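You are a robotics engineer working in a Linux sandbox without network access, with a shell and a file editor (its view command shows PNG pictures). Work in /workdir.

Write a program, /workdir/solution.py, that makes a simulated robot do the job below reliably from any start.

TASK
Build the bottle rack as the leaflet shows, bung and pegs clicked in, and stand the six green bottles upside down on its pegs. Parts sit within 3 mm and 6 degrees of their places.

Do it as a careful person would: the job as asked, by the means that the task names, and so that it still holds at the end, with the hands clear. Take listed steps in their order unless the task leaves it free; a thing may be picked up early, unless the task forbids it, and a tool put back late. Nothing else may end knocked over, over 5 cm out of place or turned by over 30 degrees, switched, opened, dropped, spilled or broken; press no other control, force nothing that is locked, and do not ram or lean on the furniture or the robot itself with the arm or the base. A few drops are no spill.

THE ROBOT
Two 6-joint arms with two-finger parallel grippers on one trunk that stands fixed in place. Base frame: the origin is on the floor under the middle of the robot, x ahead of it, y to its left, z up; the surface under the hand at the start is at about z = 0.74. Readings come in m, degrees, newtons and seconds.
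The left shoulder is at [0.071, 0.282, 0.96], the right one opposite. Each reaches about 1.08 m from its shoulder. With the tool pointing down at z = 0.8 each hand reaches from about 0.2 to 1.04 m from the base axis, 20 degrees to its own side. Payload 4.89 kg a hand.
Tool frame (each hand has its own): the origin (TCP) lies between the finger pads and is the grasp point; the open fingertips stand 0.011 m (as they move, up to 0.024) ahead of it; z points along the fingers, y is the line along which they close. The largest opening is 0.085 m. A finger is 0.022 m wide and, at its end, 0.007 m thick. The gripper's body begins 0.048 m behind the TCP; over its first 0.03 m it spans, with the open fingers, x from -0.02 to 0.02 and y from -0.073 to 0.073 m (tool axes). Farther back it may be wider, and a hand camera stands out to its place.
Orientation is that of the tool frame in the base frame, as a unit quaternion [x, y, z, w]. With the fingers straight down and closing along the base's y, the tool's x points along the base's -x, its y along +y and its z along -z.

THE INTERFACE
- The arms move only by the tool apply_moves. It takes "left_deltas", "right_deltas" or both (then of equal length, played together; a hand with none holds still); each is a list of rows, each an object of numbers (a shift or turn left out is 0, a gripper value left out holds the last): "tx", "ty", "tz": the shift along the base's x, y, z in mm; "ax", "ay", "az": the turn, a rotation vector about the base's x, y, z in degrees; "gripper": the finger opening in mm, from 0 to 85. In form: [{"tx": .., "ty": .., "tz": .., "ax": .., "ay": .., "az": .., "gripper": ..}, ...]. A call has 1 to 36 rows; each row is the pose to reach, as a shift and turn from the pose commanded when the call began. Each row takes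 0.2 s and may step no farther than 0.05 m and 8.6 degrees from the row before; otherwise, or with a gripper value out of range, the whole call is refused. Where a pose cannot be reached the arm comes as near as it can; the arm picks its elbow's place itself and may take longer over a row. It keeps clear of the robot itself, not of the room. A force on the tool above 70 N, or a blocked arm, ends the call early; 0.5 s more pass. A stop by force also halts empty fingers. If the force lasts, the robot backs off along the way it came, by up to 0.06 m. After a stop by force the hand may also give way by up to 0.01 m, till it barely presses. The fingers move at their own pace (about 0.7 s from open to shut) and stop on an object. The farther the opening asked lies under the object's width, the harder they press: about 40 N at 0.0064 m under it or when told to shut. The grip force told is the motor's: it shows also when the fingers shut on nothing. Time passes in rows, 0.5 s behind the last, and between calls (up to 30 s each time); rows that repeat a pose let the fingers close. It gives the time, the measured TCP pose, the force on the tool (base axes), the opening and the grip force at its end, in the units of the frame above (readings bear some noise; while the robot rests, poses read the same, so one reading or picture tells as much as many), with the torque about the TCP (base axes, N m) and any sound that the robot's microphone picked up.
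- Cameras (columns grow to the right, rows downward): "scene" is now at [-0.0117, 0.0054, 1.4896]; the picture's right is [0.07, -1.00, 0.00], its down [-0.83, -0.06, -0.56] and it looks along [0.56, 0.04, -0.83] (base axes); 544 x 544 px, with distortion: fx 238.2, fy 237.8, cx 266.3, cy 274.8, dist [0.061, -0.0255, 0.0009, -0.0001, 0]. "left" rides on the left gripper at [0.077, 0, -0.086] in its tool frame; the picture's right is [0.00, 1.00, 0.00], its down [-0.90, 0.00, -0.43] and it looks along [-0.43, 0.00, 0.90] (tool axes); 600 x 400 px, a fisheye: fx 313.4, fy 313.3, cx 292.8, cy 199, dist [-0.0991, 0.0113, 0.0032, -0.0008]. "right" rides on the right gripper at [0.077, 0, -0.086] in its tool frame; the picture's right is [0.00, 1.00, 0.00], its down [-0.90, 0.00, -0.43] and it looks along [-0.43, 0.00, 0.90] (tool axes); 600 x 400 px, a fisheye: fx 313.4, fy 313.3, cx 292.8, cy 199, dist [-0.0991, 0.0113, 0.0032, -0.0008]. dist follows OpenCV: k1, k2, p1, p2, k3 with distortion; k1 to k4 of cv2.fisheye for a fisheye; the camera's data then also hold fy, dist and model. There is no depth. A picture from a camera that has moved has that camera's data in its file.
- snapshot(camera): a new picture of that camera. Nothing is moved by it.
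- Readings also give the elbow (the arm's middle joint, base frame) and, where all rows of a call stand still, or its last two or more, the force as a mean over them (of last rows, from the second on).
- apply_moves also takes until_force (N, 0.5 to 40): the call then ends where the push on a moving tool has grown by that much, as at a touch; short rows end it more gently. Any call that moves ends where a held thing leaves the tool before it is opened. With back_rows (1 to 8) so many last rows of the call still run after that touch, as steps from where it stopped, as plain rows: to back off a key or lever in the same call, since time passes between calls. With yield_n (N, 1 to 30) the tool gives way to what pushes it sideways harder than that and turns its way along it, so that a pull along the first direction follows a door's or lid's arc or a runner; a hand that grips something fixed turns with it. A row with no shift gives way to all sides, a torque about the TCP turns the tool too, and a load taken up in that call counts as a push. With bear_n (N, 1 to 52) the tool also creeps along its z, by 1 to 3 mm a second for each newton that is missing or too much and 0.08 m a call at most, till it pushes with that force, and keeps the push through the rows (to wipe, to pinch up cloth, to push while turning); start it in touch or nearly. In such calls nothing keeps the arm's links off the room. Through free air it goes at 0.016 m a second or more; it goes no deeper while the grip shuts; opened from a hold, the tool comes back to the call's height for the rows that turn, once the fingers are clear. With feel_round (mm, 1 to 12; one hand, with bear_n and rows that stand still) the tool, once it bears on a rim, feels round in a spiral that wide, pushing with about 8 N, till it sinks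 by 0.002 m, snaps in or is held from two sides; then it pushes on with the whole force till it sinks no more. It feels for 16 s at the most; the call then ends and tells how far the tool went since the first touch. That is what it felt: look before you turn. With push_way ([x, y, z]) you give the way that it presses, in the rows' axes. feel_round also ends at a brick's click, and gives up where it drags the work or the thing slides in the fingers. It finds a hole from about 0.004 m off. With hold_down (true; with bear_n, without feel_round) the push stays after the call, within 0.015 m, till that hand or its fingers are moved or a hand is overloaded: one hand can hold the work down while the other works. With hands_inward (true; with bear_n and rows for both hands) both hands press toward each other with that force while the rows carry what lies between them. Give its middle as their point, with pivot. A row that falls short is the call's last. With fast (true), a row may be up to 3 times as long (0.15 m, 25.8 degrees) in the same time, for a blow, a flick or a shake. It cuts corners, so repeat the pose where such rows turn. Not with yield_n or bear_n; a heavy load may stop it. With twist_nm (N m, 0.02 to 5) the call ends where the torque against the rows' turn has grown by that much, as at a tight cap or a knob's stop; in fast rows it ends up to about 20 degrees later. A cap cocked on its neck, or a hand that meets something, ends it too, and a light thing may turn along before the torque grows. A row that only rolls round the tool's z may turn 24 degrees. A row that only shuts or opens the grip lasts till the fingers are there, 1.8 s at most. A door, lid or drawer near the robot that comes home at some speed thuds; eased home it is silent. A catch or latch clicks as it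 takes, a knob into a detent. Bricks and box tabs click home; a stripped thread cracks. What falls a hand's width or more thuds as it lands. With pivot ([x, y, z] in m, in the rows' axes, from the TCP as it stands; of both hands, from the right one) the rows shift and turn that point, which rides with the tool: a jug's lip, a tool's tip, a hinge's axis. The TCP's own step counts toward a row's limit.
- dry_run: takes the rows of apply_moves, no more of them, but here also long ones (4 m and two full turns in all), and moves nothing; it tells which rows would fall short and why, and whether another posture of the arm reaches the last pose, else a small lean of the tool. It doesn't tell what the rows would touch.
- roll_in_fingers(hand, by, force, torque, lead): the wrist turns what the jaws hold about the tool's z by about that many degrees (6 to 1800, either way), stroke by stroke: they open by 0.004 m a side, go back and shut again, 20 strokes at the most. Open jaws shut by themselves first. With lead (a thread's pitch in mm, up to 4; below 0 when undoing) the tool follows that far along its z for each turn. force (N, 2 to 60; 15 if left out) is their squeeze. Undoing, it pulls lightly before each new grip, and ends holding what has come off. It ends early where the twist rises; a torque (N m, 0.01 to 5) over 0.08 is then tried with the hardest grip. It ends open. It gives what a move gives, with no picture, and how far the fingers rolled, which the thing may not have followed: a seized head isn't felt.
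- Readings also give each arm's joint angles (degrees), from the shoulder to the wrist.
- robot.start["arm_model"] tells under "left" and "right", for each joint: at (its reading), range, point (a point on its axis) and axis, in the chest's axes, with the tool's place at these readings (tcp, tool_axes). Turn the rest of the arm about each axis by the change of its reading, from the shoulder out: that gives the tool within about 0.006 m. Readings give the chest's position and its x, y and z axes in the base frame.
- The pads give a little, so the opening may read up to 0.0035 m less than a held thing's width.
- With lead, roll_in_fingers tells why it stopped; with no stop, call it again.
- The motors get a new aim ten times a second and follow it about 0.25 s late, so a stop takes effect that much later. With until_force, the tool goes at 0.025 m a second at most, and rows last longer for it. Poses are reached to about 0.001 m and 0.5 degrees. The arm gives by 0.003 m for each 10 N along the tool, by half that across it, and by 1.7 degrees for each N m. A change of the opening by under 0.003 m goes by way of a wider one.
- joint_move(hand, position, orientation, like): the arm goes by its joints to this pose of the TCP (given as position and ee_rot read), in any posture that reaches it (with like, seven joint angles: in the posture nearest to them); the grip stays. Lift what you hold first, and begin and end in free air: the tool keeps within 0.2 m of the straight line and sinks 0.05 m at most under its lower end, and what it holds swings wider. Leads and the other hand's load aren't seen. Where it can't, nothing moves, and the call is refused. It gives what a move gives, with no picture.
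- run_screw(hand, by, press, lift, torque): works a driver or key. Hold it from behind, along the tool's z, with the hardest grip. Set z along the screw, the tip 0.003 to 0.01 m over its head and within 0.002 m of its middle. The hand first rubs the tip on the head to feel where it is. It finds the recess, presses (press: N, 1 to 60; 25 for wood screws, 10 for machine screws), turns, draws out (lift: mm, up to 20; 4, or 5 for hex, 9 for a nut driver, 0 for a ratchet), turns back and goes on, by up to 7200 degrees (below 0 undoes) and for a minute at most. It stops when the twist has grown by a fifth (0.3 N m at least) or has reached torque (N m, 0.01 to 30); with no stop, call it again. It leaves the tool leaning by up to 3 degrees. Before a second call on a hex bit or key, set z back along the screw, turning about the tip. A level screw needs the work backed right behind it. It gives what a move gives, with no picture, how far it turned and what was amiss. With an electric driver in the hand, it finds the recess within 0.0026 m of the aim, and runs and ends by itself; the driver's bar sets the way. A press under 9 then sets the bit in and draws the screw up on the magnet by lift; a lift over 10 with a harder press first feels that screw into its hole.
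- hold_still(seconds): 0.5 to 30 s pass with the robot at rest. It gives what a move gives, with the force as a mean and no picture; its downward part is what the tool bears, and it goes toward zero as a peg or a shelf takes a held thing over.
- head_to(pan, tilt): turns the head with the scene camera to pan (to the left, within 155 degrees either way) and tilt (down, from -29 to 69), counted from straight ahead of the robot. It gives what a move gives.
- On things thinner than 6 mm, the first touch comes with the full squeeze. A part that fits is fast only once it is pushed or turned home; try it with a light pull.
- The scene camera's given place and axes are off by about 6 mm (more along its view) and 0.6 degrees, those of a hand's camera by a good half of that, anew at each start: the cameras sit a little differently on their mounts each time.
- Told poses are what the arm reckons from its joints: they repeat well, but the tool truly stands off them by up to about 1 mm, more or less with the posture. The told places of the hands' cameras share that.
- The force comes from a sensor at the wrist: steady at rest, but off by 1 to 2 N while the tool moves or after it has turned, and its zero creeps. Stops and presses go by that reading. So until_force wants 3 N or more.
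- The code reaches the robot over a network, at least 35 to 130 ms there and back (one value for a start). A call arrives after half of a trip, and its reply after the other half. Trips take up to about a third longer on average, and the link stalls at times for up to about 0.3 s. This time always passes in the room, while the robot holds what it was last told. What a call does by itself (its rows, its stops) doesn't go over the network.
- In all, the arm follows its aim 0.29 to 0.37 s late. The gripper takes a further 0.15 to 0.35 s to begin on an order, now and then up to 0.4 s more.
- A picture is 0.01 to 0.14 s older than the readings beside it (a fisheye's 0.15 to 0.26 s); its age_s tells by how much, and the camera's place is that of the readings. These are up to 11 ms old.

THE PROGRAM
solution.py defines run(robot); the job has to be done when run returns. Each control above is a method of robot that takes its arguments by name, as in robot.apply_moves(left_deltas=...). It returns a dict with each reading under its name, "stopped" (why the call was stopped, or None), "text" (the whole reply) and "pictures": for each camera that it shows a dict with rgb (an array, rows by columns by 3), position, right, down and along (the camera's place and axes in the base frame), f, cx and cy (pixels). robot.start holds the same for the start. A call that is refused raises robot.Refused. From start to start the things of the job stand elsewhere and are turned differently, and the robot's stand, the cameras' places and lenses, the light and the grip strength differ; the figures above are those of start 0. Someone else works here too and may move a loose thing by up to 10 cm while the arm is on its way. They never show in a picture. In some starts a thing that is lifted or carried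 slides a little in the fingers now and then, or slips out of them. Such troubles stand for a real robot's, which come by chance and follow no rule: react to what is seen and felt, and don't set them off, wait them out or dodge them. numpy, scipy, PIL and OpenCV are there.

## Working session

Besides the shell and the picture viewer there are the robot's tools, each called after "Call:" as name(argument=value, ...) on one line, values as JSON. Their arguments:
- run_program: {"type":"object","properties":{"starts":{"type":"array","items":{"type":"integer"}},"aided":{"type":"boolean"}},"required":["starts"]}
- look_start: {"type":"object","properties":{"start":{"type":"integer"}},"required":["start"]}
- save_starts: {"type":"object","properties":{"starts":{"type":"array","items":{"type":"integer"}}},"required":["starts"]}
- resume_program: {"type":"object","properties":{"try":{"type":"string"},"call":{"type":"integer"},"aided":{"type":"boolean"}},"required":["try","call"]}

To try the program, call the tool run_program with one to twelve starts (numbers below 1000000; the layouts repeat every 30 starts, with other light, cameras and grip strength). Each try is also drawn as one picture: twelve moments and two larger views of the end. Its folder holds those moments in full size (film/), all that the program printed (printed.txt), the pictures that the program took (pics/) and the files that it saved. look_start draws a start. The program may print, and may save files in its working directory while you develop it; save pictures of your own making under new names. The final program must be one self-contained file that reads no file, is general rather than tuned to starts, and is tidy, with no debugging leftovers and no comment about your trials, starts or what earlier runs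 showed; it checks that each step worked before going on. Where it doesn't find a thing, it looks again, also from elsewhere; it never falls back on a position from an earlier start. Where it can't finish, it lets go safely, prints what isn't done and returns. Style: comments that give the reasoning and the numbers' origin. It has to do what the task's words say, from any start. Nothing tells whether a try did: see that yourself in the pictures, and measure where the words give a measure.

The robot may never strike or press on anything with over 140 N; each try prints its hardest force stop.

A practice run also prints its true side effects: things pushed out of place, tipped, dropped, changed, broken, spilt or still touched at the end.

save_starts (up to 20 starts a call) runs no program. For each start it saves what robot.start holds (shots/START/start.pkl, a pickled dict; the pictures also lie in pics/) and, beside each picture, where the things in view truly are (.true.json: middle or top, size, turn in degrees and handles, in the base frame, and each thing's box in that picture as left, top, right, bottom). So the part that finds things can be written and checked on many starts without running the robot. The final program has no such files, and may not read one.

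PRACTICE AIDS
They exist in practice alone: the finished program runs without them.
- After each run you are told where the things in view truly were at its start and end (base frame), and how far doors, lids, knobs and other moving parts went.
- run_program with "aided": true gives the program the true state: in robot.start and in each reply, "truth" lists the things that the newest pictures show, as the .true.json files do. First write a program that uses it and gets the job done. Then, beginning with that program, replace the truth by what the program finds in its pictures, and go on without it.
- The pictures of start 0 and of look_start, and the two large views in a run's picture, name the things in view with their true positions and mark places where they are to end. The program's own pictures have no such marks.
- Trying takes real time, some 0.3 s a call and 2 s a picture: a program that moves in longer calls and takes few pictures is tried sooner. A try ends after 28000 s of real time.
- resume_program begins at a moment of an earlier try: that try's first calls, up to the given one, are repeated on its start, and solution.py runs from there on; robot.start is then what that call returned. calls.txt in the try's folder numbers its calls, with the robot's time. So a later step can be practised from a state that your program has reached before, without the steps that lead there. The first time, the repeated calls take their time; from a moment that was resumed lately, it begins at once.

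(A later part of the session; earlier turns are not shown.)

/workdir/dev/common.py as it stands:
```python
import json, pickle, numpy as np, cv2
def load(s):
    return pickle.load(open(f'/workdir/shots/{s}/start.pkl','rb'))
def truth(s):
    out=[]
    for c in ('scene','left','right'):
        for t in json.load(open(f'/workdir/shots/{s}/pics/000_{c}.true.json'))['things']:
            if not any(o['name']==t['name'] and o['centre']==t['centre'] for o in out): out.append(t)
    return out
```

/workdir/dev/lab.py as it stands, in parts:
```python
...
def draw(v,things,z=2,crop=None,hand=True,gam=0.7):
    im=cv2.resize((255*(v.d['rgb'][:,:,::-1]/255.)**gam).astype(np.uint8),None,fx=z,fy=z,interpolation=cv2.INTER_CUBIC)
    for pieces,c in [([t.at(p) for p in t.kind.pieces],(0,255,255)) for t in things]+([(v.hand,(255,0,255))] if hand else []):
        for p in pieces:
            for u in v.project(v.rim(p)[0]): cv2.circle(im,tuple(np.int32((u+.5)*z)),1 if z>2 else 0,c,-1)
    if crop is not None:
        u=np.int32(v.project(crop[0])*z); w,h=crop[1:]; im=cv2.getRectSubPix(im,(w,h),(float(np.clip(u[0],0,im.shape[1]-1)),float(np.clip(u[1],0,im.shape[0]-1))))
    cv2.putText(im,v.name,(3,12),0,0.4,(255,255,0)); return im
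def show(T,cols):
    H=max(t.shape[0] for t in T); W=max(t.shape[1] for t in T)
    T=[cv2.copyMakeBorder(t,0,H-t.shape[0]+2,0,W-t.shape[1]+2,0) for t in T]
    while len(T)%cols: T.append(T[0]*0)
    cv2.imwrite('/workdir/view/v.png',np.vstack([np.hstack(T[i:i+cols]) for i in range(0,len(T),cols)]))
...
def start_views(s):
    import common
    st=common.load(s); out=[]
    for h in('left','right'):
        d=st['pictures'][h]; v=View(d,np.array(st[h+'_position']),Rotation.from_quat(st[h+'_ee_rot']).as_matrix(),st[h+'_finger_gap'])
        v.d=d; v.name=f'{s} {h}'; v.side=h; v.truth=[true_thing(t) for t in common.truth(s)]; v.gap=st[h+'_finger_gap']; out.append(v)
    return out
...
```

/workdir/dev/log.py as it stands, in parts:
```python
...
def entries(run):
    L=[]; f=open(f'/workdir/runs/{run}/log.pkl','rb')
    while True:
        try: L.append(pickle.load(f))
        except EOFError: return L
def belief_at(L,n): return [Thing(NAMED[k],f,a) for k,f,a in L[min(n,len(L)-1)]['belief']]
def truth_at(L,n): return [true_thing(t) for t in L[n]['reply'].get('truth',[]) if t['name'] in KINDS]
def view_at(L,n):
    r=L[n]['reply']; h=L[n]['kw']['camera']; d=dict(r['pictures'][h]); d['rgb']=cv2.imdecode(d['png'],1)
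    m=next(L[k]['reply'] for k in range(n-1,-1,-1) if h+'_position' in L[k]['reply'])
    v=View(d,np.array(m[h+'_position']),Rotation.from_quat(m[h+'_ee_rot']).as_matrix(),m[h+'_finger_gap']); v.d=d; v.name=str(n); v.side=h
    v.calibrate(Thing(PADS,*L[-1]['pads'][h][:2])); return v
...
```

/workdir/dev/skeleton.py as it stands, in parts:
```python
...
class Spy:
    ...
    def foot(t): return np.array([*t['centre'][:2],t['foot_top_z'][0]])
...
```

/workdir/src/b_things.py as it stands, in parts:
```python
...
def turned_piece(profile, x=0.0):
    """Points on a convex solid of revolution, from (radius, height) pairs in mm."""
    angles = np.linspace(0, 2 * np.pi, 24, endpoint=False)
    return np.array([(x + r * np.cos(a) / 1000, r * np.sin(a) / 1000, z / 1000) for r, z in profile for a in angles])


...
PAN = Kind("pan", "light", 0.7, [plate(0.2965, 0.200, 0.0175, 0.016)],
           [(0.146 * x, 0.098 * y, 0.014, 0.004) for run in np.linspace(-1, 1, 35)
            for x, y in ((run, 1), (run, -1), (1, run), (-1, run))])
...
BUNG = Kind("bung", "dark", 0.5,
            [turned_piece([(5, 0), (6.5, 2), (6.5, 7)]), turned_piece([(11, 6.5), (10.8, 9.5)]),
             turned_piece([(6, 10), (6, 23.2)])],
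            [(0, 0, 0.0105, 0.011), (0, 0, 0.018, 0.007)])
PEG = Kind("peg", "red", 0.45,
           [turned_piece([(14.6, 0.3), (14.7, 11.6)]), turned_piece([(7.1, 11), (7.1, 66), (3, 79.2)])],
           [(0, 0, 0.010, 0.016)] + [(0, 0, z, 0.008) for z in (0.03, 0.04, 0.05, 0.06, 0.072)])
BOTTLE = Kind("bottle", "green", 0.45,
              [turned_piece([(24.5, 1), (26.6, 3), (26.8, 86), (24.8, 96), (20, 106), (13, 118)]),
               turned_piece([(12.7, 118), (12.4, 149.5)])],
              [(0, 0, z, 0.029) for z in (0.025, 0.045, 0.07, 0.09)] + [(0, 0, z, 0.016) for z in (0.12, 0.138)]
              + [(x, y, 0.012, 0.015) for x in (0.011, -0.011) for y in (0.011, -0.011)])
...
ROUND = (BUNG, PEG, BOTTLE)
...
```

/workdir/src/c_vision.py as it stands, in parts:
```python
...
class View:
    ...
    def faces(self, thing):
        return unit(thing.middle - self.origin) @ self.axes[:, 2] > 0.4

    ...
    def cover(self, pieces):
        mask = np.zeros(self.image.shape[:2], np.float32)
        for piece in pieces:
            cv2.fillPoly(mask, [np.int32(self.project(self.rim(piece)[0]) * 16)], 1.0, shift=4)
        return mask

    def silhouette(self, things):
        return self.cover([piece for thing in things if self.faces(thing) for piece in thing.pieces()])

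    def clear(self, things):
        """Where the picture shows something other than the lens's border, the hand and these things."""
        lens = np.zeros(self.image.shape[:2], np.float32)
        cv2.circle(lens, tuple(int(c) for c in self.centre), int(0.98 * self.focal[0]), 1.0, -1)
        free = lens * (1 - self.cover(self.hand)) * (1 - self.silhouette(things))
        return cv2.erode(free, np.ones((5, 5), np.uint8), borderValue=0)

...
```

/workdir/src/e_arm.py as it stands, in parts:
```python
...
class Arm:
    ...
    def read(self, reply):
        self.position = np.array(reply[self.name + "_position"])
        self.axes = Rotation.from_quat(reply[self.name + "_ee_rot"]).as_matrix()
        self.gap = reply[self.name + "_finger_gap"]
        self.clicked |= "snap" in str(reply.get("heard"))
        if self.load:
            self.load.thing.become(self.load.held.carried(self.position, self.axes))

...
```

Call:
save_starts(starts=[50,51,52,53,54,55,56,57,58,59,60,61,62,63,64,65,66,67,68,69])

```text
shots/50: start.pkl, pics/000_scene.true.json, pics/000_right.true.json, pics/000_left.true.json
shots/51: start.pkl, pics/000_scene.true.json, pics/000_right.true.json, pics/000_left.true.json
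shots/52: start.pkl, pics/000_scene.true.json, pics/000_right.true.json, pics/000_left.true.json
shots/53: start.pkl, pics/000_scene.true.json, pics/000_right.true.json, pics/000_left.true.json
shots/54: start.pkl, pics/000_scene.true.json, pics/000_right.true.json, pics/000_left.true.json
shots/55: start.pkl, pics/000_scene.true.json, pics/000_right.true.json, pics/000_left.true.json
shots/56: start.pkl, pics/000_scene.true.json, pics/000_right.true.json, pics/000_left.true.json
shots/57: start.pkl, pics/000_scene.true.json, pics/000_right.true.json, pics/000_left.true.json
shots/58: start.pkl, pics/000_scene.true.json, pics/000_right.true.json, pics/000_left.true.json
shots/59: start.pkl, pics/000_scene.true.json, pics/000_right.true.json, pics/000_left.true.json
shots/60: start.pkl, pics/000_scene.true.json, pics/000_right.true.json, pics/000_left.true.json
shots/61: start.pkl, pics/000_scene.true.json, pics/000_right.true.json, pics/000_left.true.json
shots/62: start.pkl, pics/000_scene.true.json, pics/000_right.true.json, pics/000_left.true.json
shots/63: start.pkl, pics/000_scene.true.json, pics/000_right.true.json, pics/000_left.true.json
shots/64: start.pkl, pics/000_scene.true.json, pics/000_right.true.json, pics/000_left.true.json
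shots/65: start.pkl, pics/000_scene.true.json, pics/000_right.true.json, pics/000_left.true.json
shots/66: start.pkl, pics/000_scene.true.json, pics/000_right.true.json, pics/000_left.true.json
shots/67: start.pkl, pics/000_scene.true.json, pics/000_right.true.json, pics/000_left.true.json
shots/68: start.pkl, pics/000_scene.true.json, pics/000_right.true.json, pics/000_left.true.json
shots/69: start.pkl, pics/000_scene.true.json, pics/000_right.true.json, pics/000_left.true.json
```

Call:
save_starts(starts=[70,71,72,73,74,75,76,77,78,79,80,81,82,83,84,85,86,87,88,89])

```text
shots/70: start.pkl, pics/000_scene.true.json, pics/000_right.true.json, pics/000_left.true.json
shots/71: start.pkl, pics/000_scene.true.json, pics/000_right.true.json, pics/000_left.true.json
shots/72: start.pkl, pics/000_scene.true.json, pics/000_right.true.json, pics/000_left.true.json
shots/73: start.pkl, pics/000_scene.true.json, pics/000_right.true.json, pics/000_left.true.json
shots/74: start.pkl, pics/000_scene.true.json, pics/000_right.true.json, pics/000_left.true.json
shots/75: start.pkl, pics/000_scene.true.json, pics/000_right.true.json, pics/000_left.true.json
shots/76: start.pkl, pics/000_scene.true.json, pics/000_right.true.json, pics/000_left.true.json
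shots/77: start.pkl, pics/000_scene.true.json, pics/000_right.true.json, pics/000_left.true.json
shots/78: start.pkl, pics/000_scene.true.json, pics/000_right.true.json, pics/000_left.true.json
shots/79: start.pkl, pics/000_scene.true.json, pics/000_right.true.json, pics/000_left.true.json
shots/80: start.pkl, pics/000_scene.true.json, pics/000_right.true.json, pics/000_left.true.json
shots/81: start.pkl, pics/000_scene.true.json, pics/000_right.true.json, pics/000_left.true.json
shots/82: start.pkl, pics/000_scene.true.json, pics/000_right.true.json, pics/000_left.true.json
shots/83: start.pkl, pics/000_scene.true.json, pics/000_right.true.json, pics/000_left.true.json
shots/84: start.pkl, pics/000_scene.true.json, pics/000_right.true.json, pics/000_left.true.json
shots/85: start.pkl, pics/000_scene.true.json, pics/000_right.true.json, pics/000_left.true.json
shots/86: start.pkl, pics/000_scene.true.json, pics/000_right.true.json, pics/000_left.true.json
shots/87: start.pkl, pics/000_scene.true.json, pics/000_right.true.json, pics/000_left.true.json
shots/88: start.pkl, pics/000_scene.true.json, pics/000_right.true.json, pics/000_left.true.json
shots/89: start.pkl, pics/000_scene.true.json, pics/000_right.true.json, pics/000_left.true.json
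```

Call:
save_starts(starts=[90,91,92,93,94,95,96,97,98,99,100,101,102,103,104,105,106,107,108,109])

```text
shots/90: start.pkl, pics/000_scene.true.json, pics/000_right.true.json, pics/000_left.true.json
shots/91: start.pkl, pics/000_scene.true.json, pics/000_right.true.json, pics/000_left.true.json
shots/92: start.pkl, pics/000_scene.true.json, pics/000_right.true.json, pics/000_left.true.json
shots/93: start.pkl, pics/000_scene.true.json, pics/000_right.true.json, pics/000_left.true.json
shots/94: start.pkl, pics/000_scene.true.json, pics/000_right.true.json, pics/000_left.true.json
shots/95: start.pkl, pics/000_scene.true.json, pics/000_right.true.json, pics/000_left.true.json
shots/96: start.pkl, pics/000_scene.true.json, pics/000_right.true.json, pics/000_left.true.json
shots/97: start.pkl, pics/000_scene.true.json, pics/000_right.true.json, pics/000_left.true.json
shots/98: start.pkl, pics/000_scene.true.json, pics/000_right.true.json, pics/000_left.true.json
shots/99: start.pkl, pics/000_scene.true.json, pics/000_right.true.json, pics/000_left.true.json
shots/100: start.pkl, pics/000_scene.true.json, pics/000_right.true.json, pics/000_left.true.json
shots/101: start.pkl, pics/000_scene.true.json, pics/000_right.true.json, pics/000_left.true.json
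shots/102: start.pkl, pics/000_scene.true.json, pics/000_right.true.json, pics/000_left.true.json
shots/103: start.pkl, pics/000_scene.true.json, pics/000_right.true.json, pics/000_left.true.json
shots/104: start.pkl, pics/000_scene.true.json, pics/000_right.true.json, pics/000_left.true.json
shots/105: start.pkl, pics/000_scene.true.json, pics/000_right.true.json, pics/000_left.true.json
shots/106: start.pkl, pics/000_scene.true.json, pics/000_right.true.json, pics/000_left.true.json
shots/107: start.pkl, pics/000_scene.true.json, pics/000_right.true.json, pics/000_left.true.json
shots/108: start.pkl, pics/000_scene.true.json, pics/000_right.true.json, pics/000_left.true.json
shots/109: start.pkl, pics/000_scene.true.json, pics/000_right.true.json, pics/000_left.true.json
```

```bash
cd /workdir && cat > dev/light.py <<'E'
exec(open('/workdir/dev/lab.py').read())
R=[]
for s in range(110):
    for v in start_views(s):
        im=np.float32(v.d['rgb']); pan=v.truth[0]; m=(v.silhouette([pan])*v.clear([t for t in v.truth if t.kind in ROUND]))>0; c=v.clear([])>0
        w=np.median(im[m],0) if m.sum()>100 else np.full(3,np.nan)
        g=im[...,1]; noise=np.median(np.abs(g-cv2.blur(g,(3,3)))[c])/(g[c].mean()+12)
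        sharp=np.percentile(np.abs(cv2.Laplacian(cv2.GaussianBlur(g,(0,0),.7),-1))[c],99)/np.percentile(np.abs(cv2.Laplacian(cv2.GaussianBlur(g,(0,0),2),-1))[c],99)
        R.append((v.name,im[c].mean(),(im.min(2)>250)[c].mean()*100,np.log(w[0]/w[2]),np.log(w[1]**2/w[0]/w[2])/2,noise*100,sharp))
A=np.array([r[1:] for r in R])
for k,n in enumerate('mean sat warm green noise sharp'.split()):
    o=[i for i in np.argsort(A[:,k]) if np.isfinite(A[i,k])]
    print(n,np.nanpercentile(A[:,k],[0,5,25,50,75,95,100]),'\n   low',[R[i][0] for i in o[:6]],'high',[R[i][0] for i in o[::-1][:8]])
E
python dev/light.py
```

```text
mean [ 57.69  97.26 108.77 120.68 133.7  151.93 218.  ] 
   low ['39 left', '80 right', '59 right', '98 right', '103 right', '108 right'] high ['12 left', '12 right', '86 right', '60 left', '102 left', '41 left', '100 left', '95 left']
sat [ 0.    0.    0.    0.    0.16  2.18 42.45] 
   low ['0 left', '1 left', '3 left', '2 right', '7 right', '4 left'] high ['12 left', '60 left', '86 right', '12 right', '38 left', '4 right', '30 right', '78 right']
warm [-0.09 -0.02  0.04  0.1   0.15  0.25  0.36] 
   low ['11 left', '25 right', '62 left', '96 left', '33 right', '25 left'] high ['32 right', '36 right', '95 left', '104 right', '93 left', '66 right', '93 right', '90 right']
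green [-0.03 -0.01 -0.    0.01  0.02  0.03  0.05] 
   low ['15 right', '13 left', '57 left', '1 left', '38 right', '7 right'] high ['101 left', '36 right', '57 right', '54 right', '74 right', '18 right', '64 right', '101 right']
noise [0.24 0.42 0.55 0.69 0.85 1.1  1.55] 
   low ['12 left', '47 left', '22 left', '23 right', '38 left', '43 right'] high ['63 left', '41 right', '8 right', '59 left', '67 left', '57 right', '87 right', '50 right']
sharp [2.75 3.03 3.7  4.19 4.66 5.41 6.07] 
   low ['6 left', '26 right', '43 right', '80 left', '84 right', '22 left'] high ['62 right', '103 right', '48 right', '47 right', '15 right', '87 right', '5 right', '51 right']
```

```bash
cd /workdir; cat > /tmp/a.py <<'E'
exec(open('/workdir/dev/lab.py').read())
N=[(39,0),(80,1),(86,1),(60,0),(32,1),(36,1),(95,0),(11,0),(26,1)]
show([cv2.resize(draw(start_views(s)[h],[],1,hand=False,gam=1),None,fx=.7,fy=.7,interpolation=cv2.INTER_AREA) for s,h in N],3)
E
python /tmp/a.py
```

```text
(no output)
```

View /workdir/view/v.png

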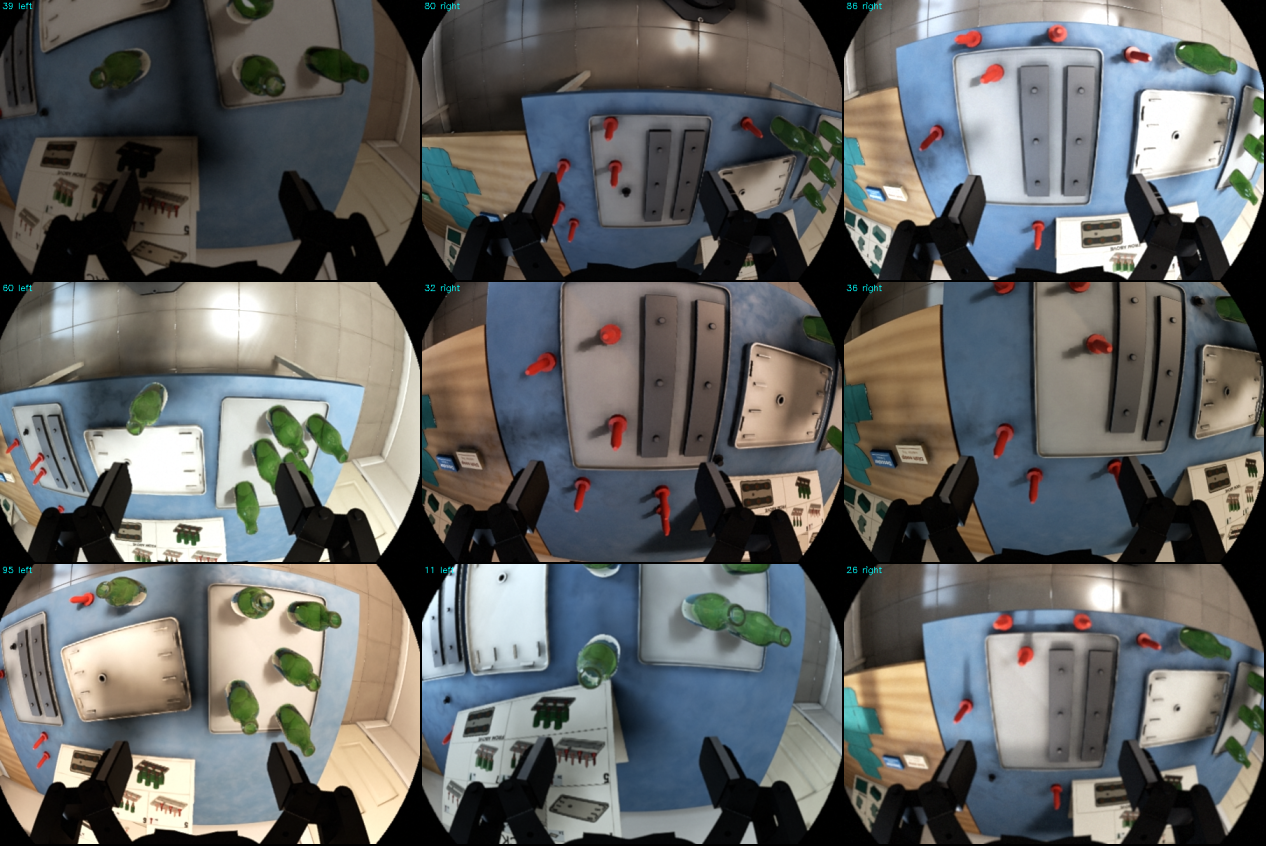

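```bash
cd /workdir && python dev/log.py 018_start5 14 45 | cut -c1-150 | grep -v "inspect/travel\|(same)"; echo; python dev/log.py 018_start4 20 68 | cut -c1-150 | grep -v "inspect/.*travel\|(same)"
```

```text
14 survey/look
15 fetch/take/approach/travel r 537 -332 820 10 0 -0 g40 F[0 0 0]
16 fetch/take/approach/look
17 fetch/take/lower r 537 -332 781 11 -0 -0 g40 F[0 0 0]
18 fetch/take/grip/fingers r 537 -332 781 10 -0 0 g13 F[0 0 0]
19 fetch/take/lift r 537 -331 821 10 -0 0 g13 F[ 0  0 -1]
20 click_in/approach/travel r 643 -38 831 17 -1 0 g0 F[0 1 0] STOP stopped in row 11 (right hand): the held
21  r 644 -40 831 17 -1 0 g0 F[0 0 0]
22 release/fingers r 644 -40 831 17 -0 0 g15 F[0 0 0]
24 inspect/look
26 inspect/look
28 inspect/look
        bung true [0.59, -0.188, 0.77] yaw 92 tilt 0 | err [ 0 -4 -7] dyaw 0.0 tilt 0
29 fetch/take/approach/travel r 589 -192 828 10 -0 0 g40 F[0 0 0]
30 fetch/take/approach/look
        bung true [0.59, -0.188, 0.77] yaw 92 tilt 0 | err [ 2  0 -7] dyaw 0.0 tilt 0
31 fetch/take/lower r 593 -188 787 10 0 -0 g40 F[0 0 0]
32 fetch/take/grip/fingers r 593 -188 788 10 0 -0 g22 F[0 0 1]
33  r 593 -188 788 10 0 -0 g22 F[0 0 0]
34 release/fingers r 593 -188 788 10 0 0 g36 F[0 0 0]
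36 inspect/look
        bung true [0.59, -0.188, 0.77] yaw 94 tilt 0 | err [ 2  0 -7] dyaw 0.0 tilt 0
40 inspect/look
        bung true [0.59, -0.188, 0.77] yaw 94 tilt 0 | err [ 1 -1 -7] dyaw 0.0 tilt 0
        peg true [0.848, -0.28, 0.78] yaw 43 tilt 0 | err [-4 -3  3] dyaw 0.0 tilt 0
41 fetch/take/approach/travel r 590 -189 828 10 -0 -0 g40 F[0 0 0]
42 fetch/take/approach/look
        bung true [0.59, -0.188, 0.77] yaw 94 tilt 0 | err [ 2  0 -7] dyaw 0.0 tilt 0
        peg true [0.848, -0.28, 0.78] yaw 43 tilt 0 | err [-4 -3  3] dyaw 0.0 tilt 0
43 fetch/take/lower r 593 -189 788 10 -0 0 g40 F[1 0 0]
44 fetch/take/grip/fingers r 593 -189 788 10 0 0 g22 F[1 0 1]
45  r 593 -189 788 10 0 0 g22 F[1 0 1]

20 click_in/approach/travel r 573 111 832 24 1 -0 g38 F[ 0  1 -1] STOP the held thing left the tool
21  r 573 111 832 24 1 -0 g38 F[ 0  1 -1]
22 release/fingers r 573 111 832 24 0 0 g53 F[ 0  1 -1]
24 inspect/look
        peg true [0.37, -0.254, 0.785] yaw -135 tilt 3 | err [-1 -1 -6] dyaw 0.0 tilt 0
44 inspect/survey/look
        peg true [0.37, -0.254, 0.785] yaw -135 tilt 3 | err [-2  1 -6] dyaw 0.0 tilt 0
45  r 521 -500 1110 40 -0 0 g85 F[0 0 0]
52 inspect/look
        bung true [0.573, 0.112, 0.764] yaw 174 tilt 1 | err [  41 -179  -12] dyaw 0.0 tilt 73
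        peg true [0.37, -0.254, 0.785] yaw -135 tilt 3 | err [-2  1 -6] dyaw 0.0 tilt 0
53 fetch/take/approach/make_way_for/travel l 420 500 1110 0 -0 -0 g85 F[0 0 0]
54 fetch/take/approach/travel r 534 -98 821 -0 -0 0 g54 F[ 0  1 -3]
56  r 533 -98 821 -0 -0 0 g54 F[ 0  1 -2]
57 release/fingers r 534 -98 821 -0 -0 0 g69 F[-1  1 -2]
63 inspect/look
        bung true [0.573, 0.112, 0.764] yaw 174 tilt 1 | err [ 0  1 -8] dyaw 0.0 tilt 0
        peg true [0.37, -0.254, 0.785] yaw -135 tilt 3 | err [-2 -1 -6] dyaw 0.0 tilt 0
64 fetch/take/approach/travel r 573 112 820 20 0 0 g40 F[ 0  0 -1]
65 fetch/take/approach/look
        bung true [0.573, 0.112, 0.764] yaw 174 tilt 1 | err [ 3  2 -8] dyaw 0.0 tilt 0
        peg true [0.37, -0.254, 0.785] yaw -135 tilt 3 | err [-2 -1 -6] dyaw 0.0 tilt 0
66 fetch/take/lower r 577 114 780 20 -0 -0 g40 F[0 0 0]
67 fetch/take/grip/fingers r 577 114 780 20 -0 -0 g22 F[0 1 0]
68  r 577 114 780 20 -0 -0 g22 F[0 1 0]
```

```bash
cd /workdir && cat > /tmp/a.py <<'E'
exec(open('/workdir/dev/log.py').read().split("if __name__")[0])
T=[]
for run,ns in (('018_start5',(24,26,28,30)),('018_start4',(24,26,28,55)),('018_start6',(24,26,28,103)),('018_start2',(26,28,30,57)),('018_start15',(16,))):
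    L=entries(run)
    for n in ns:
        while L[n]['call']!='snapshot': n+=1
        v=view_at(L,n); tr=[t for k in range(n,n+12) for t in truth_at(L,k) if t.kind is BUNG][0]; B=[t for t in belief_at(L,n+1) if t.kind is BUNG]
        v.name=run[9:]+':%d t%d'%(n,tr.t['tilt']); T.append(draw(v,B,3,crop=(np.array(tr.t['centre']),240,200),hand=False))
show(T,4)
E
python /tmp/a.py
```

```text
(no output)
```

View /workdir/view/v.png

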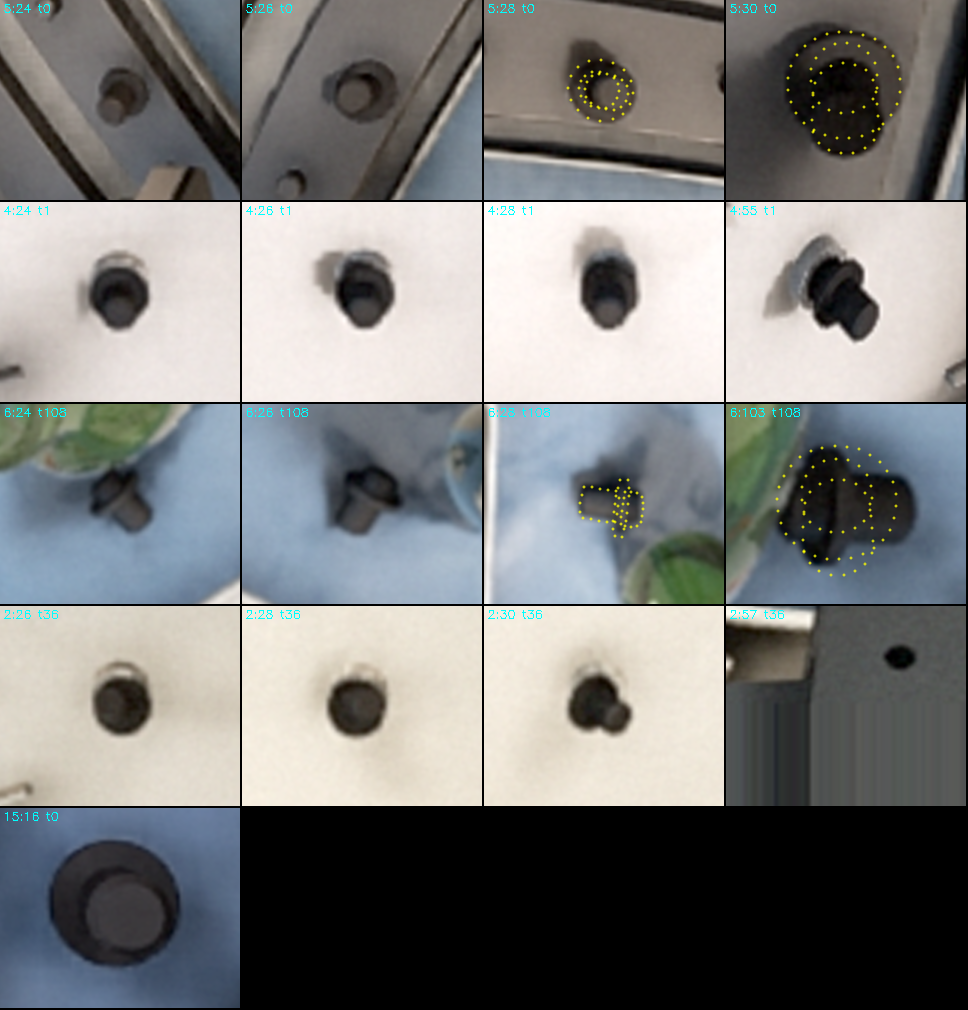

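```bash
cd /workdir && python dev/log.py 018_start15 250 301 | cut -c1-130 | grep -v "inspect/.*travel\|(same)\|release/fi" | head -60; cat > /tmp/a.py <<'E'
exec(open('/workdir/dev/log.py').read().split("if __name__")[0])
T=[]
for run,ns in (('018_start15',(259,299)),('018_start11',(281,336,376,415))):
    L=entries(run)
    for n in ns:
        while L[n]['call']!='snapshot': n+=1
        v=view_at(L,n); v.name=run[9:]+':%d'%n; T.append(cv2.resize(draw(v,[],1,hand=False,gam=.85)[:320,60:540],None,fx=.9,fy=.9,interpolation=cv2.INTER_AREA))
show(T,3)
E
python /tmp/a.py
```

```text
250 hand_over r 600 -70 1110 -0 30 0 g55 F[ 0 -1 -2]
251 stand_on_peg/approach/travel r 602 97 999 26 31 -1 g55 F[ 0  0 -2]
252 stand_on_peg/approach/look
253 stand_on_peg/move_exactly r 601 99 988 27 30 -0 g55 F[-1  0 -2]
254 stand_on_peg/move_exactly r 601 99 988 26 29 -0 g55 F[ 0  0 -2]
255 stand_on_peg/lower r 601 99 960 27 30 -0 g81 F[-1  0  0] STOP the held thing left the tool
256  r 601 99 959 27 30 -0 g81 F[0 0 0]
259 inspect/look
        bottle true [0.602, 0.102, 0.846] yaw 156 tilt 180 | err [ 89 -24   0] dyaw 0.0 tilt 180
263 inspect/look
        bottle true [0.602, 0.102, 0.846] yaw 156 tilt 180 | err [ 90 -25   0] dyaw 0.0 tilt 180
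279 inspect/survey/look
        bottle true [0.602, 0.102, 0.846] yaw 156 tilt 180 | err [ 89 -26   0] dyaw 0.0 tilt 180
280 fetch/take/approach/make_way_for/travel r 420 -500 1110 0 0 0 g85 F[ 2 -2 -1]
281 fetch/take/approach/travel l 670 370 946 0 30 -0 g60 F[-1  0  1]
283 fetch/take/lower l 671 371 895 -0 30 -0 g60 F[0 0 0]
284 fetch/take/grip/fingers l 671 371 895 -0 30 -0 g26 F[0 0 0]
285 fetch/take/lift l 671 371 946 -0 30 -0 g26 F[ 0  0 -3]
286 hand_over/travel l 600 100 1120 110 30 -0 g26 F[-2  3  1]
287 hand_over/travel r 600 -270 1060 -0 30 -0 g85 F[ 0 -1  0]
288 hand_over l 600 100 1021 -168 42 90 g26 F[ 1 -4 -1]
289 hand_over r 596 -121 1019 138 168 89 g85 F[ 5 -2 -2]
291 hand_over/move_exactly r 596 -39 1020 138 168 89 g85 F[ 5 -3 -2]
292 hand_over/move_exactly r 596 -39 1020 -42 -12 90 g85 F[ 5 -2 -2]
293 hand_over/grip/fingers r 596 -40 1020 -60 -30 90 g55 F[ 5 -2 -2]
295 hand_over l 600 180 1020 -78 131 90 g60 F[ 1 -4  1]
296 hand_over/make_way_for/travel l 420 500 1110 -0 0 0 g60 F[ 2 -2 -1]
297 hand_over r 600 -71 1110 0 30 -0 g55 F[ 0  0 -2]
298 stand_on_peg/approach/travel r 602 98 999 27 30 -1 g55 F[ 0  0 -2] HEARD thud
299 stand_on_peg/approach/look
        rail true [0.694, 0.108, 0.773] yaw -19 tilt 89 | err [ -3 -32 -19] dyaw 5.3 tilt 0
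        bottle true [0.636, 0.242, 0.773] yaw 167 tilt 88 | err [  55 -166   73] dyaw 0.0 tilt 180
        bottle true [0.807, 0.167, 0.776] yaw -176 tilt 95 | err [ -26 -113   70] dyaw 0.0 tilt 180
        bottle true [0.731, 0.197, 0.78] yaw -70 tilt 95 | err [ -40 -121   66] dyaw 0.0 tilt 180
        peg true [0.62, 0.179, 0.776] yaw 164 tilt 91 | err [-18 -81  22] dyaw 0.0 tilt 0
        peg true [0.709, 0.148, 0.774] yaw 161 tilt 89 | err [-18 -72  24] dyaw 0.0 tilt 0
        peg true [0.795, 0.118, 0.771] yaw -17 tilt 89 | err [-14 -64  27] dyaw 0.0 tilt 0
300  r 602 98 999 27 30 -1 g55 F[ 0  0 -2]
```

View /workdir/view/v.png

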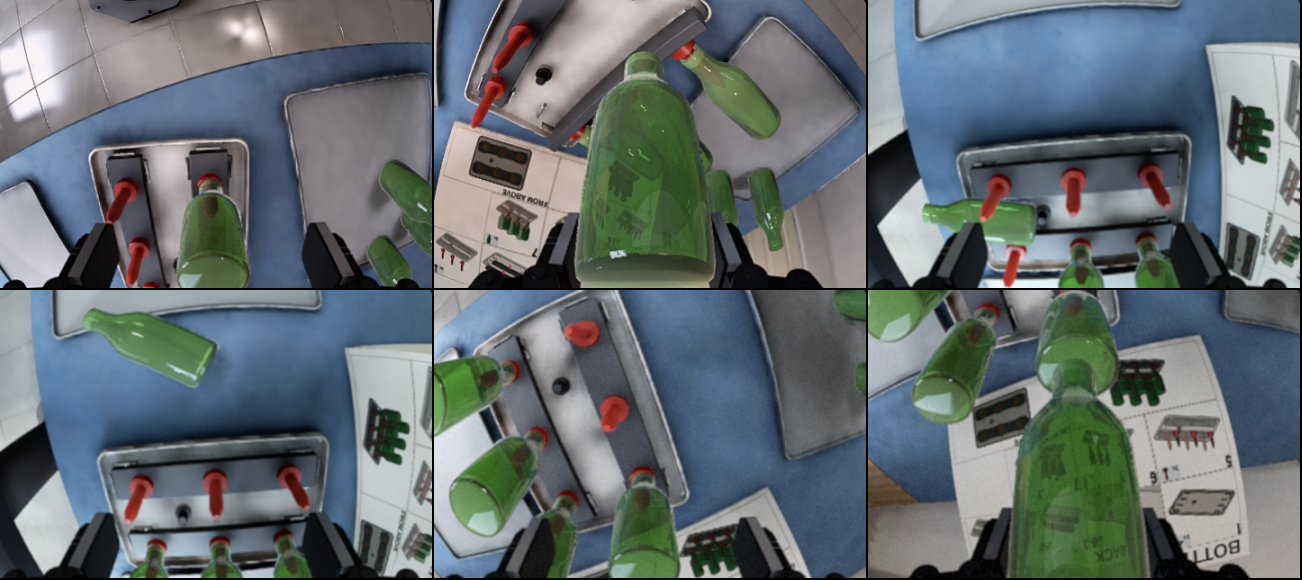

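```bash
cd /workdir && python dev/log.py 018_start6 28 225 | cut -c1-120 | grep -v "travel\|(same)\|release/fi\|inspect\|lift\|  r \|look$" | head -75; echo; python dev/log.py 018_start2 103 135 | cut -c1-120 | grep -v "travel\|(same)\|release/fi\|lift\|  r \|look$" | head -30
```

```text
        bung true [0.568, -0.026, 0.749] yaw 133 tilt 108 | err [-2  0  2] dyaw 0.0 tilt 118
32 fetch/take/lower l 522 11 891 -20 30 0 g60 F[0 0 0]
33 fetch/take/grip/fingers l 522 11 891 -20 30 0 g26 F[0 0 0]
37 set_down/lower l 518 11 891 -20 31 0 g26 F[0 0 1] STOP stopped in row 11 (left hand): the force
38 set_down/lower l 518 11 891 -20 31 0 g26 F[0 0 0] STOP stopped in row 2 (left hand): the force 
43 fetch/take/lower l 518 12 891 -20 30 -0 g61 F[0 0 0]
44 fetch/take/grip/fingers l 518 12 891 -20 30 0 g26 F[0 0 0]
48 set_down/lower l 518 12 891 -20 30 0 g26 F[1 0 0] STOP stopped in row 11 (left hand): the force
49 set_down/lower l 518 12 891 -20 30 0 g26 F[0 0 1] STOP stopped in row 3 (left hand): the force 
54 fetch/take/lower l 518 12 891 -20 30 -0 g61 F[0 0 0]
55 fetch/take/grip/fingers l 518 12 891 -20 30 -0 g26 F[0 0 0]
59 set_down/lower l 518 12 891 -20 30 0 g26 F[0 0 0] STOP stopped in row 11 (left hand): the force
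60 set_down/lower l 518 12 891 -20 30 0 g26 F[0 0 0] STOP stopped in row 2 (left hand): the force 
65 fetch/take/lower l 519 13 891 -20 30 0 g61 F[0 0 0]
66 fetch/take/grip/fingers l 519 13 891 -20 30 0 g26 F[0 0 0]
70 set_down/lower l 518 11 891 -20 30 0 g26 F[1 0 0] STOP stopped in row 11 (left hand): the force
71 set_down/lower l 518 11 891 -20 30 0 g26 F[1 0 1] STOP stopped in row 3 (left hand): the force 
76 fetch/take/lower l 517 12 891 -20 30 0 g61 F[0 0 0]
77 fetch/take/grip/fingers l 517 12 891 -20 30 0 g26 F[0 0 0]
81 set_down/lower l 517 12 891 -20 30 0 g26 F[ 0  0 -2] STOP stopped in row 11 (left hand): the force
82 set_down/lower l 517 12 891 -20 30 0 g26 F[0 0 0] STOP stopped in row 2 (left hand): the force 
87 fetch/take/lower l 516 12 891 -20 30 -0 g61 F[0 0 0]
88 fetch/take/grip/fingers l 516 12 891 -20 30 0 g26 F[0 0 0]
92 set_down/lower l 517 12 904 -20 31 -0 g51 F[1 0 0] STOP the held thing left the tool
        bottle true [0.519, 0.011, 0.815] yaw 101 tilt 0 | err [148 307   3] dyaw 0.0 tilt 0
        bung true [0.568, -0.026, 0.749] yaw 133 tilt 108 | err [-2  0  2] dyaw 0.0 tilt 118
        bung true [0.568, -0.026, 0.749] yaw 133 tilt 108 | err [-2 -1  3] dyaw 0.0 tilt 0
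        bung true [0.568, -0.026, 0.749] yaw 133 tilt 108 | err [-2  1  1] dyaw 0.0 tilt 111
115 fetch/take/lower l 517 11 892 -20 30 0 g60 F[0 0 0]
116 fetch/take/grip/fingers l 517 12 892 -20 30 0 g26 F[0 0 0]
120 set_down/lower l 518 11 892 -19 31 0 g26 F[0 0 0] STOP stopped in row 11 (left hand): the force
121 set_down/lower l 517 11 892 -19 31 0 g26 F[1 0 0] STOP stopped in row 3 (left hand): the force 
126 fetch/take/lower l 518 12 891 -20 30 0 g61 F[0 0 0]
127 fetch/take/grip/fingers l 518 12 892 -20 30 0 g26 F[0 0 2]
131 set_down/lower l 517 12 898 -20 30 1 g52 F[0 1 0] STOP the held thing left the tool
        bottle true [0.52, 0.01, 0.815] yaw 102 tilt 0 | err [147 308   3] dyaw 0.0 tilt 0
        bung true [0.568, -0.026, 0.749] yaw 133 tilt 108 | err [-2  1  1] dyaw 0.0 tilt 111
142 fetch/take/lower l 517 11 892 -20 30 -0 g60 F[0 0 0]
143 fetch/take/grip/fingers l 517 11 892 -20 30 -0 g26 F[1 1 0]
147 set_down/lower l 518 11 891 -20 30 -0 g26 F[0 0 0] STOP stopped in row 11 (left hand): the force
148 set_down/lower l 518 12 891 -20 30 -0 g26 F[0 0 0] STOP stopped in row 2 (left hand): the force 
153 fetch/take/lower l 518 12 891 -20 30 -0 g61 F[0 0 0]
154 fetch/take/grip/fingers l 518 12 891 -20 30 0 g26 F[0 1 0]
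158 set_down/lower l 519 12 891 -20 30 0 g26 F[0 0 0] STOP stopped in row 11 (left hand): the force
159 set_down/lower l 518 12 891 -20 30 0 g26 F[0 0 0] STOP stopped in row 3 (left hand): the force 
164 fetch/take/lower l 518 12 891 -20 30 -0 g61 F[0 0 0]
165 fetch/take/grip/fingers l 518 12 891 -20 30 -0 g26 F[0 0 0]
169 set_down/lower l 518 12 883 -20 30 0 g52 F[0 0 0] STOP the held thing left the tool
        bottle true [0.522, 0.013, 0.815] yaw 103 tilt 0 | err [145 305   3] dyaw 0.0 tilt 0
        bung true [0.568, -0.026, 0.749] yaw 133 tilt 108 | err [-2 -1  3] dyaw 0.0 tilt 0
        bung true [0.568, -0.026, 0.749] yaw 133 tilt 108 | err [-1  0  3] dyaw 0.0 tilt 0
181 fetch/take/lower r 566 -26 777 -10 0 -0 g41 F[0 0 0]
182 fetch/take/grip/fingers r 566 -26 777 -10 -0 0 g20 F[0 0 0]
        bung true [0.569, -0.029, 0.749] yaw 122 tilt 108 | err [-2  3  3] dyaw 0.0 tilt 0
194 fetch/take/lower l 520 14 891 -20 30 -0 g60 F[ 0 -1  0]
195 fetch/take/grip/fingers l 520 14 892 -20 30 0 g26 F[0 0 0]
199 set_down/lower l 518 12 891 -20 30 0 g26 F[1 0 0] STOP stopped in row 11 (left hand): the force
200 set_down/lower l 518 12 891 -20 30 0 g26 F[0 0 1] STOP stopped in row 3 (left hand): the force 
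205 fetch/take/lower l 517 12 891 -20 30 0 g61 F[0 0 0]
206 fetch/take/grip/fingers l 517 12 891 -20 30 0 g26 F[0 0 0]
210 set_down/lower l 517 12 892 -20 31 0 g26 F[1 0 0] STOP stopped in row 11 (left hand): the force
211 set_down/lower l 517 12 892 -20 31 0 g26 F[1 0 1] STOP stopped in row 3 (left hand): the force 
216 fetch/take/lower l 517 12 891 -20 30 0 g61 F[0 0 0]
217 fetch/take/grip/fingers l 517 12 891 -20 30 -0 g26 F[0 0 0]
221 set_down/lower l 518 12 891 -20 30 -0 g26 F[0 0 0] STOP stopped in row 11 (left hand): the force
222 set_down/lower l 517 12 891 -20 30 -0 g26 F[1 0 1] STOP stopped in row 3 (left hand): the force 

        bung true [0.704, 0.079, 0.761] yaw -84 tilt 36 | err [ 1  0 -4] dyaw 0.0 tilt 21
        bung true [0.704, 0.079, 0.761] yaw -84 tilt 36 | err [ 5  0 -4] dyaw 0.0 tilt 21
113 fetch/take/lower r 709 79 773 16 20 0 g36 F[0 0 0]
114 fetch/take/grip/fingers r 709 79 773 16 21 0 g22 F[0 1 0]
        pan true [0.701, 0.119, 0.749] yaw -88 tilt 0 | err [4 5 0] dyaw -2.2 tilt 0
        bung true [0.83, -0.046, 0.797] yaw -89 tilt 16 | err [ 3  0 -5] dyaw 0.0 tilt 0
118 set_down/lower r 839 -45 777 9 -0 -0 g22 F[0 0 1] STOP stopped in row 9 (right hand): the force
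119 set_down/lower r 839 -45 777 10 -0 0 g22 F[0 0 1] STOP stopped in row 3 (right hand): the force
        pan true [0.701, 0.119, 0.749] yaw -88 tilt 0 | err [4 5 0] dyaw -2.2 tilt 0
124 fetch/take/lower r 834 -47 776 10 -0 0 g40 F[-1  0  0]
125 fetch/take/grip/fingers r 834 -47 777 10 0 0 g13 F[-1  0  2]
129 click_in/move_exactly r 703 72 795 22 0 0 g13 F[0 1 0]
130 click_in r 703 73 782 22 1 0 g13 F[-4 -2 14] HEARD snap
135 fetch/take/lower r 685 -96 772 -0 -0 0 g54 F[ 0 -1  0]
```

```bash
cd /workdir && python dev/log.py 018_start15 12 28 | cut -c1-120 | grep -v "travel\|release/fi\|lift\|  r " | head -20; python dev/moves.py 018_start{2,4,5,6,8,11,12,15} | cut -c1-140 | head -40
```

```text
12 survey/look
14 survey/look
16 fetch/take/approach/look
        bung true [0.749, -0.129, 0.752] yaw 35 tilt 0 | err [ 61 -13   0] dyaw 0.0 tilt 0
20 inspect/look (same)
22 inspect/look (same)
24 inspect/look
26 fetch/take/approach/look
27 fetch/take/lower r 749 -129 777 10 -0 0 g40 F[0 0 0]
28 fetch/take/grip/fingers r 749 -129 777 10 0 -0 g13 F[0 0 1]
018_start2
018_start4
018_start5
018_start6
018_start8
018_start11
   348 set_down/approach/look stubby beer bottle [0.611, 0.452, 0.819] by [  1. -12.   0.] yaw -71.0 -72.0 tilt 0
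   348 set_down/approach/look stubby beer bottle [0.491, 0.443, 0.819] by [  1. -10.   0.] yaw 125.0 124.0 tilt 0
018_start12
018_start15
   16 fetch/take/approach/look drain bung [0.809, -0.142, 0.752] by [-60.  13.   0.] yaw 34.0 35.0 tilt 0
```

```bash
cd /workdir && cat dev/t_hover.py dev/t_survey.py; cat > /tmp/a.py <<'E'
exec(open('/workdir/dev/lab.py').read())
R={k:[] for k in 'bottle peg table tray wood pan'.split()}
for s in range(110):
    for v in start_views(s):
        lg=np.log(v.image); r,g,b=lg.transpose(2,0,1); F=np.dstack([r-g,b-g,b-r,g-.6*r-.4*b]); RO=[t for t in v.truth if t.kind in ROUND]
        def add(k,m):
            m=cv2.erode(np.uint8(m>0),np.ones((3,3),np.uint8))>0
            if m.sum()>100: R[k].append(np.percentile(F[m],[15,50,85],axis=0))
        for k,K in(('bottle',BOTTLE),('peg',PEG),('pan',PAN)): add(k,v.silhouette([t for t in v.truth if t.kind is K])*v.clear([t for t in RO if t.kind is not K]))
        for k,on in(('table',0),('tray',1)):
            P=[t.foot+turned_piece([(t.kind.radius*1000+8,0)]) for t in RO if (t.foot[2]>.742)==on and v.faces(t)]
            add(k,v.cover(P)*v.clear(RO))
        if v.side=='right': add('wood',(r-g>.15)&(g-b>.25)&(r>4.5)&(v.clear(RO)>0)&(np.arange(600)<120))
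print('columns r-g b-g b-r green')
for k,A in R.items():
    A=np.array(A); print(k,len(A))
    for n,q in(('min of 15%',A[:,0].min(0)),('min med',A[:,1].min(0)),('2% med',np.percentile(A[:,1],2,axis=0)),('med',np.median(A[:,1],0)),('max med',A[:,1].max(0)),('max of 85%',A[:,2].max(0))): print('   ',n.ljust(11),q)
E
python /tmp/a.py
```

```text
exec(open('/workdir/dev/lab.py').read())
rng=np.random.default_rng(0)
K={'bung':BUNG,'peg':PEG,'rail':RAIL,'bottle':BOTTLE}
SP={BUNG:(.7,.3,3,0,1,0),PEG:(.7,.3,3,.3,1,0),BOTTLE:(2,.5,4,1,2,0),RAIL:(2,.3,3,0,2,.3)}
def pert(t,s=0.003): return Thing(t.kind,t.foot+np.r_[rng.normal(0,s,2),0],t.axes)
def stat(n,E):
    E=np.array(E); print(n,len(E),'\n   mean',E.mean(0),'\n   sd  ',E.std(0),'\n   min ',E.min(0),'\n   max ',E.max(0))
for name,kind in K.items():
    E=[]
    for run in RUNS:
        for v in views(run,f'*{name}_hover',mounts(run)):
            t=min((t for t in v.truth if t.kind is kind),key=lambda t:apart(t.foot,v.tool[0]))
            f=refit(pert(t),v,[o for o in v.truth if o is not t]); e=err(f,[t]); Y=about('z',pose_of(*v.tool)[3]); e[:3]=Y.T@e[:3]; E.append(e)
            for o in v.truth:
                if o.kind in ROUND and v.faces(o) and o.foot[2]<0.75 and v.lacks(pert(o,0.002),[x for x in v.truth if x is not o]): print('   lacks',run,v.name,o.kind.name,o.foot)
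    stat(name+' hover',E)
    E=[];P=[]
    for run in RUNS[1:]:
        for v in views(run,f'*{name}_over',mounts(run)):
            h=v.held['right']; O=[o for o in v.truth if o is not h]; Y=about('z',pose_of(*v.tool)[3])
            g=Thing(kind,np.r_[v.tool[0][:2],h.foot[2]+0.002],h.axes)
            f=fit(g,[v],SP[kind],O,blur=6,pivot=v.tool[0],frame=Y)
            pan=[t for t in O if t.kind is PAN][0]
            fp=refit(pert(pan,0.002),v,[o for o in O if o is not pan]+[f]); e=err(fp,[pan]); e[:3]=Y.T@e[:3]; P.append(e)
            if kind is BUNG: t=drain_of(pan)
            elif kind is RAIL: t=pan
            else: t=min((t for t in O if t.kind is (RAIL if kind is PEG else PEG)),key=lambda t:min(apart(t.at((x,0,0)),v.tool[0]) for x in (STUDS if kind is PEG else [0])))
            ft=refit(pert(t,0.0015),v,[o for o in O if o is not t]+[f])
            loc=(np.r_[v.tool[0][:2],t.foot[2]]-t.foot)@t.axes
            et=Y.T@(ft.at(loc)-t.at(loc))*1000; eh=Y.T@(f.middle-h.middle)*1000
            E.append(np.r_[eh,min(f.tilt,180-f.tilt)-min(h.t['tilt'],180-h.t['tilt']),f.match*100,f.seen,et[:2],ft.match*100,ft.seen,(et-eh)[:2]])
    stat(name+' over: held xyz tilt match seen | target xy match seen | rel',E); stat('  pan',P)
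exec(open('/workdir/dev/lab.py').read())
M={}
for run in RUNS:
    V=views(run,'*survey'); t0=time.time()
    M[run]={}
    for s in('left','right'):
        p=seeming_pads([v for v in V if v.side==s]); M[run][s]=(p.foot,p.axes); print(run,s,p.foot*1000,round(p.match,2))
        for v in V:
            if v.side==s: v.calibrate(p)
    T=V[-1].truth; found=[]
    for kind,n in((BOTTLE,6),(PEG,6),(PAN,1),(LEAFLET,1),(RAIL,2),(BUNG,1)):
        f=find(kind,V,REACH,found,n)
        if kind is PAN: f=[drain_first(f[0],V,found)]; found.append(drain_of(f[0])); print('   pan yaw',f[0].yaw,[t.yaw for t in T if t.kind is PAN])
        found+=f
        if kind is LEAFLET: print('   leaflet',[(t.foot,round(t.match,2)) for t in f]); continue
        if not f: print('   NONE',kind.name); continue
        E=np.array([err(t,T) for t in f]); print('  ',kind.name,len(f),'maxerr',np.abs(E[:,:4]).max(0),'match',E[:,4].round())
    print('   cpu',time.time()-t0)
pickle.dump(M,open('/tmp/mounts.pkl','wb'))
columns r-g b-g b-r green
bottle 211
    min of 15%  [-0.64 -1.16 -0.66  0.04]
    min med     [-0.5  -0.97 -0.56  0.19]
    2% med      [-0.45 -0.82 -0.48  0.28]
    med         [-0.32 -0.58 -0.25  0.42]
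    max med     [-0.04 -0.25  0.06  0.63]
    max of 85%  [ 0.02 -0.02  0.16  0.78]
peg 212
    min of 15%  [-0.16 -0.35 -1.74 -0.8 ]
    min med     [-0.02 -0.27 -1.48 -0.71]
    2% med      [ 0.63 -0.21 -1.4  -0.66]
    med         [ 1.05 -0.09 -1.15 -0.59]
    max med     [1.3  0.06 0.03 0.01]
    max of 85%  [1.44 0.28 0.42 0.03]
table 114
    min of 15%  [-0.39 -0.08 -0.52 -0.48]
    min med     [-0.37  0.01  0.04 -0.01]
    2% med      [-0.33  0.07  0.15 -0.  ]
    med         [-0.2   0.19  0.39  0.04]
    max med     [-0.03  0.36  0.73  0.09]
    max of 85%  [0.69 0.38 0.76 0.11]
tray 157
    min of 15%  [-0.23 -0.26 -0.5  -0.27]
    min med     [-0.1  -0.18 -0.29 -0.06]
    2% med      [-0.07 -0.16 -0.23 -0.03]
    med         [ 0.02 -0.03 -0.05 -0.  ]
    max med     [0.13 0.11 0.18 0.06]
    max of 85%  [0.47 0.27 0.5  0.13]
wood 91
    min of 15%  [ 0.15 -0.4  -0.68 -0.06]
    min med     [ 0.16 -0.38 -0.63 -0.04]
    2% med      [ 0.16 -0.36 -0.58 -0.04]
    med         [ 0.19 -0.29 -0.48  0.  ]
    max med     [ 0.28 -0.26 -0.42  0.04]
    max of 85%  [ 0.31 -0.25 -0.42  0.05]
pan 220
    min of 15%  [-0.07 -0.22 -0.38 -0.04]
    min med     [-0.07 -0.18 -0.33 -0.04]
    2% med      [-0.03 -0.14 -0.25 -0.03]
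    med         [ 0.03 -0.05 -0.08 -0.  ]
    max med     [0.17 0.03 0.1  0.03]
    max of 85%  [0.19 0.05 0.11 0.04]
```

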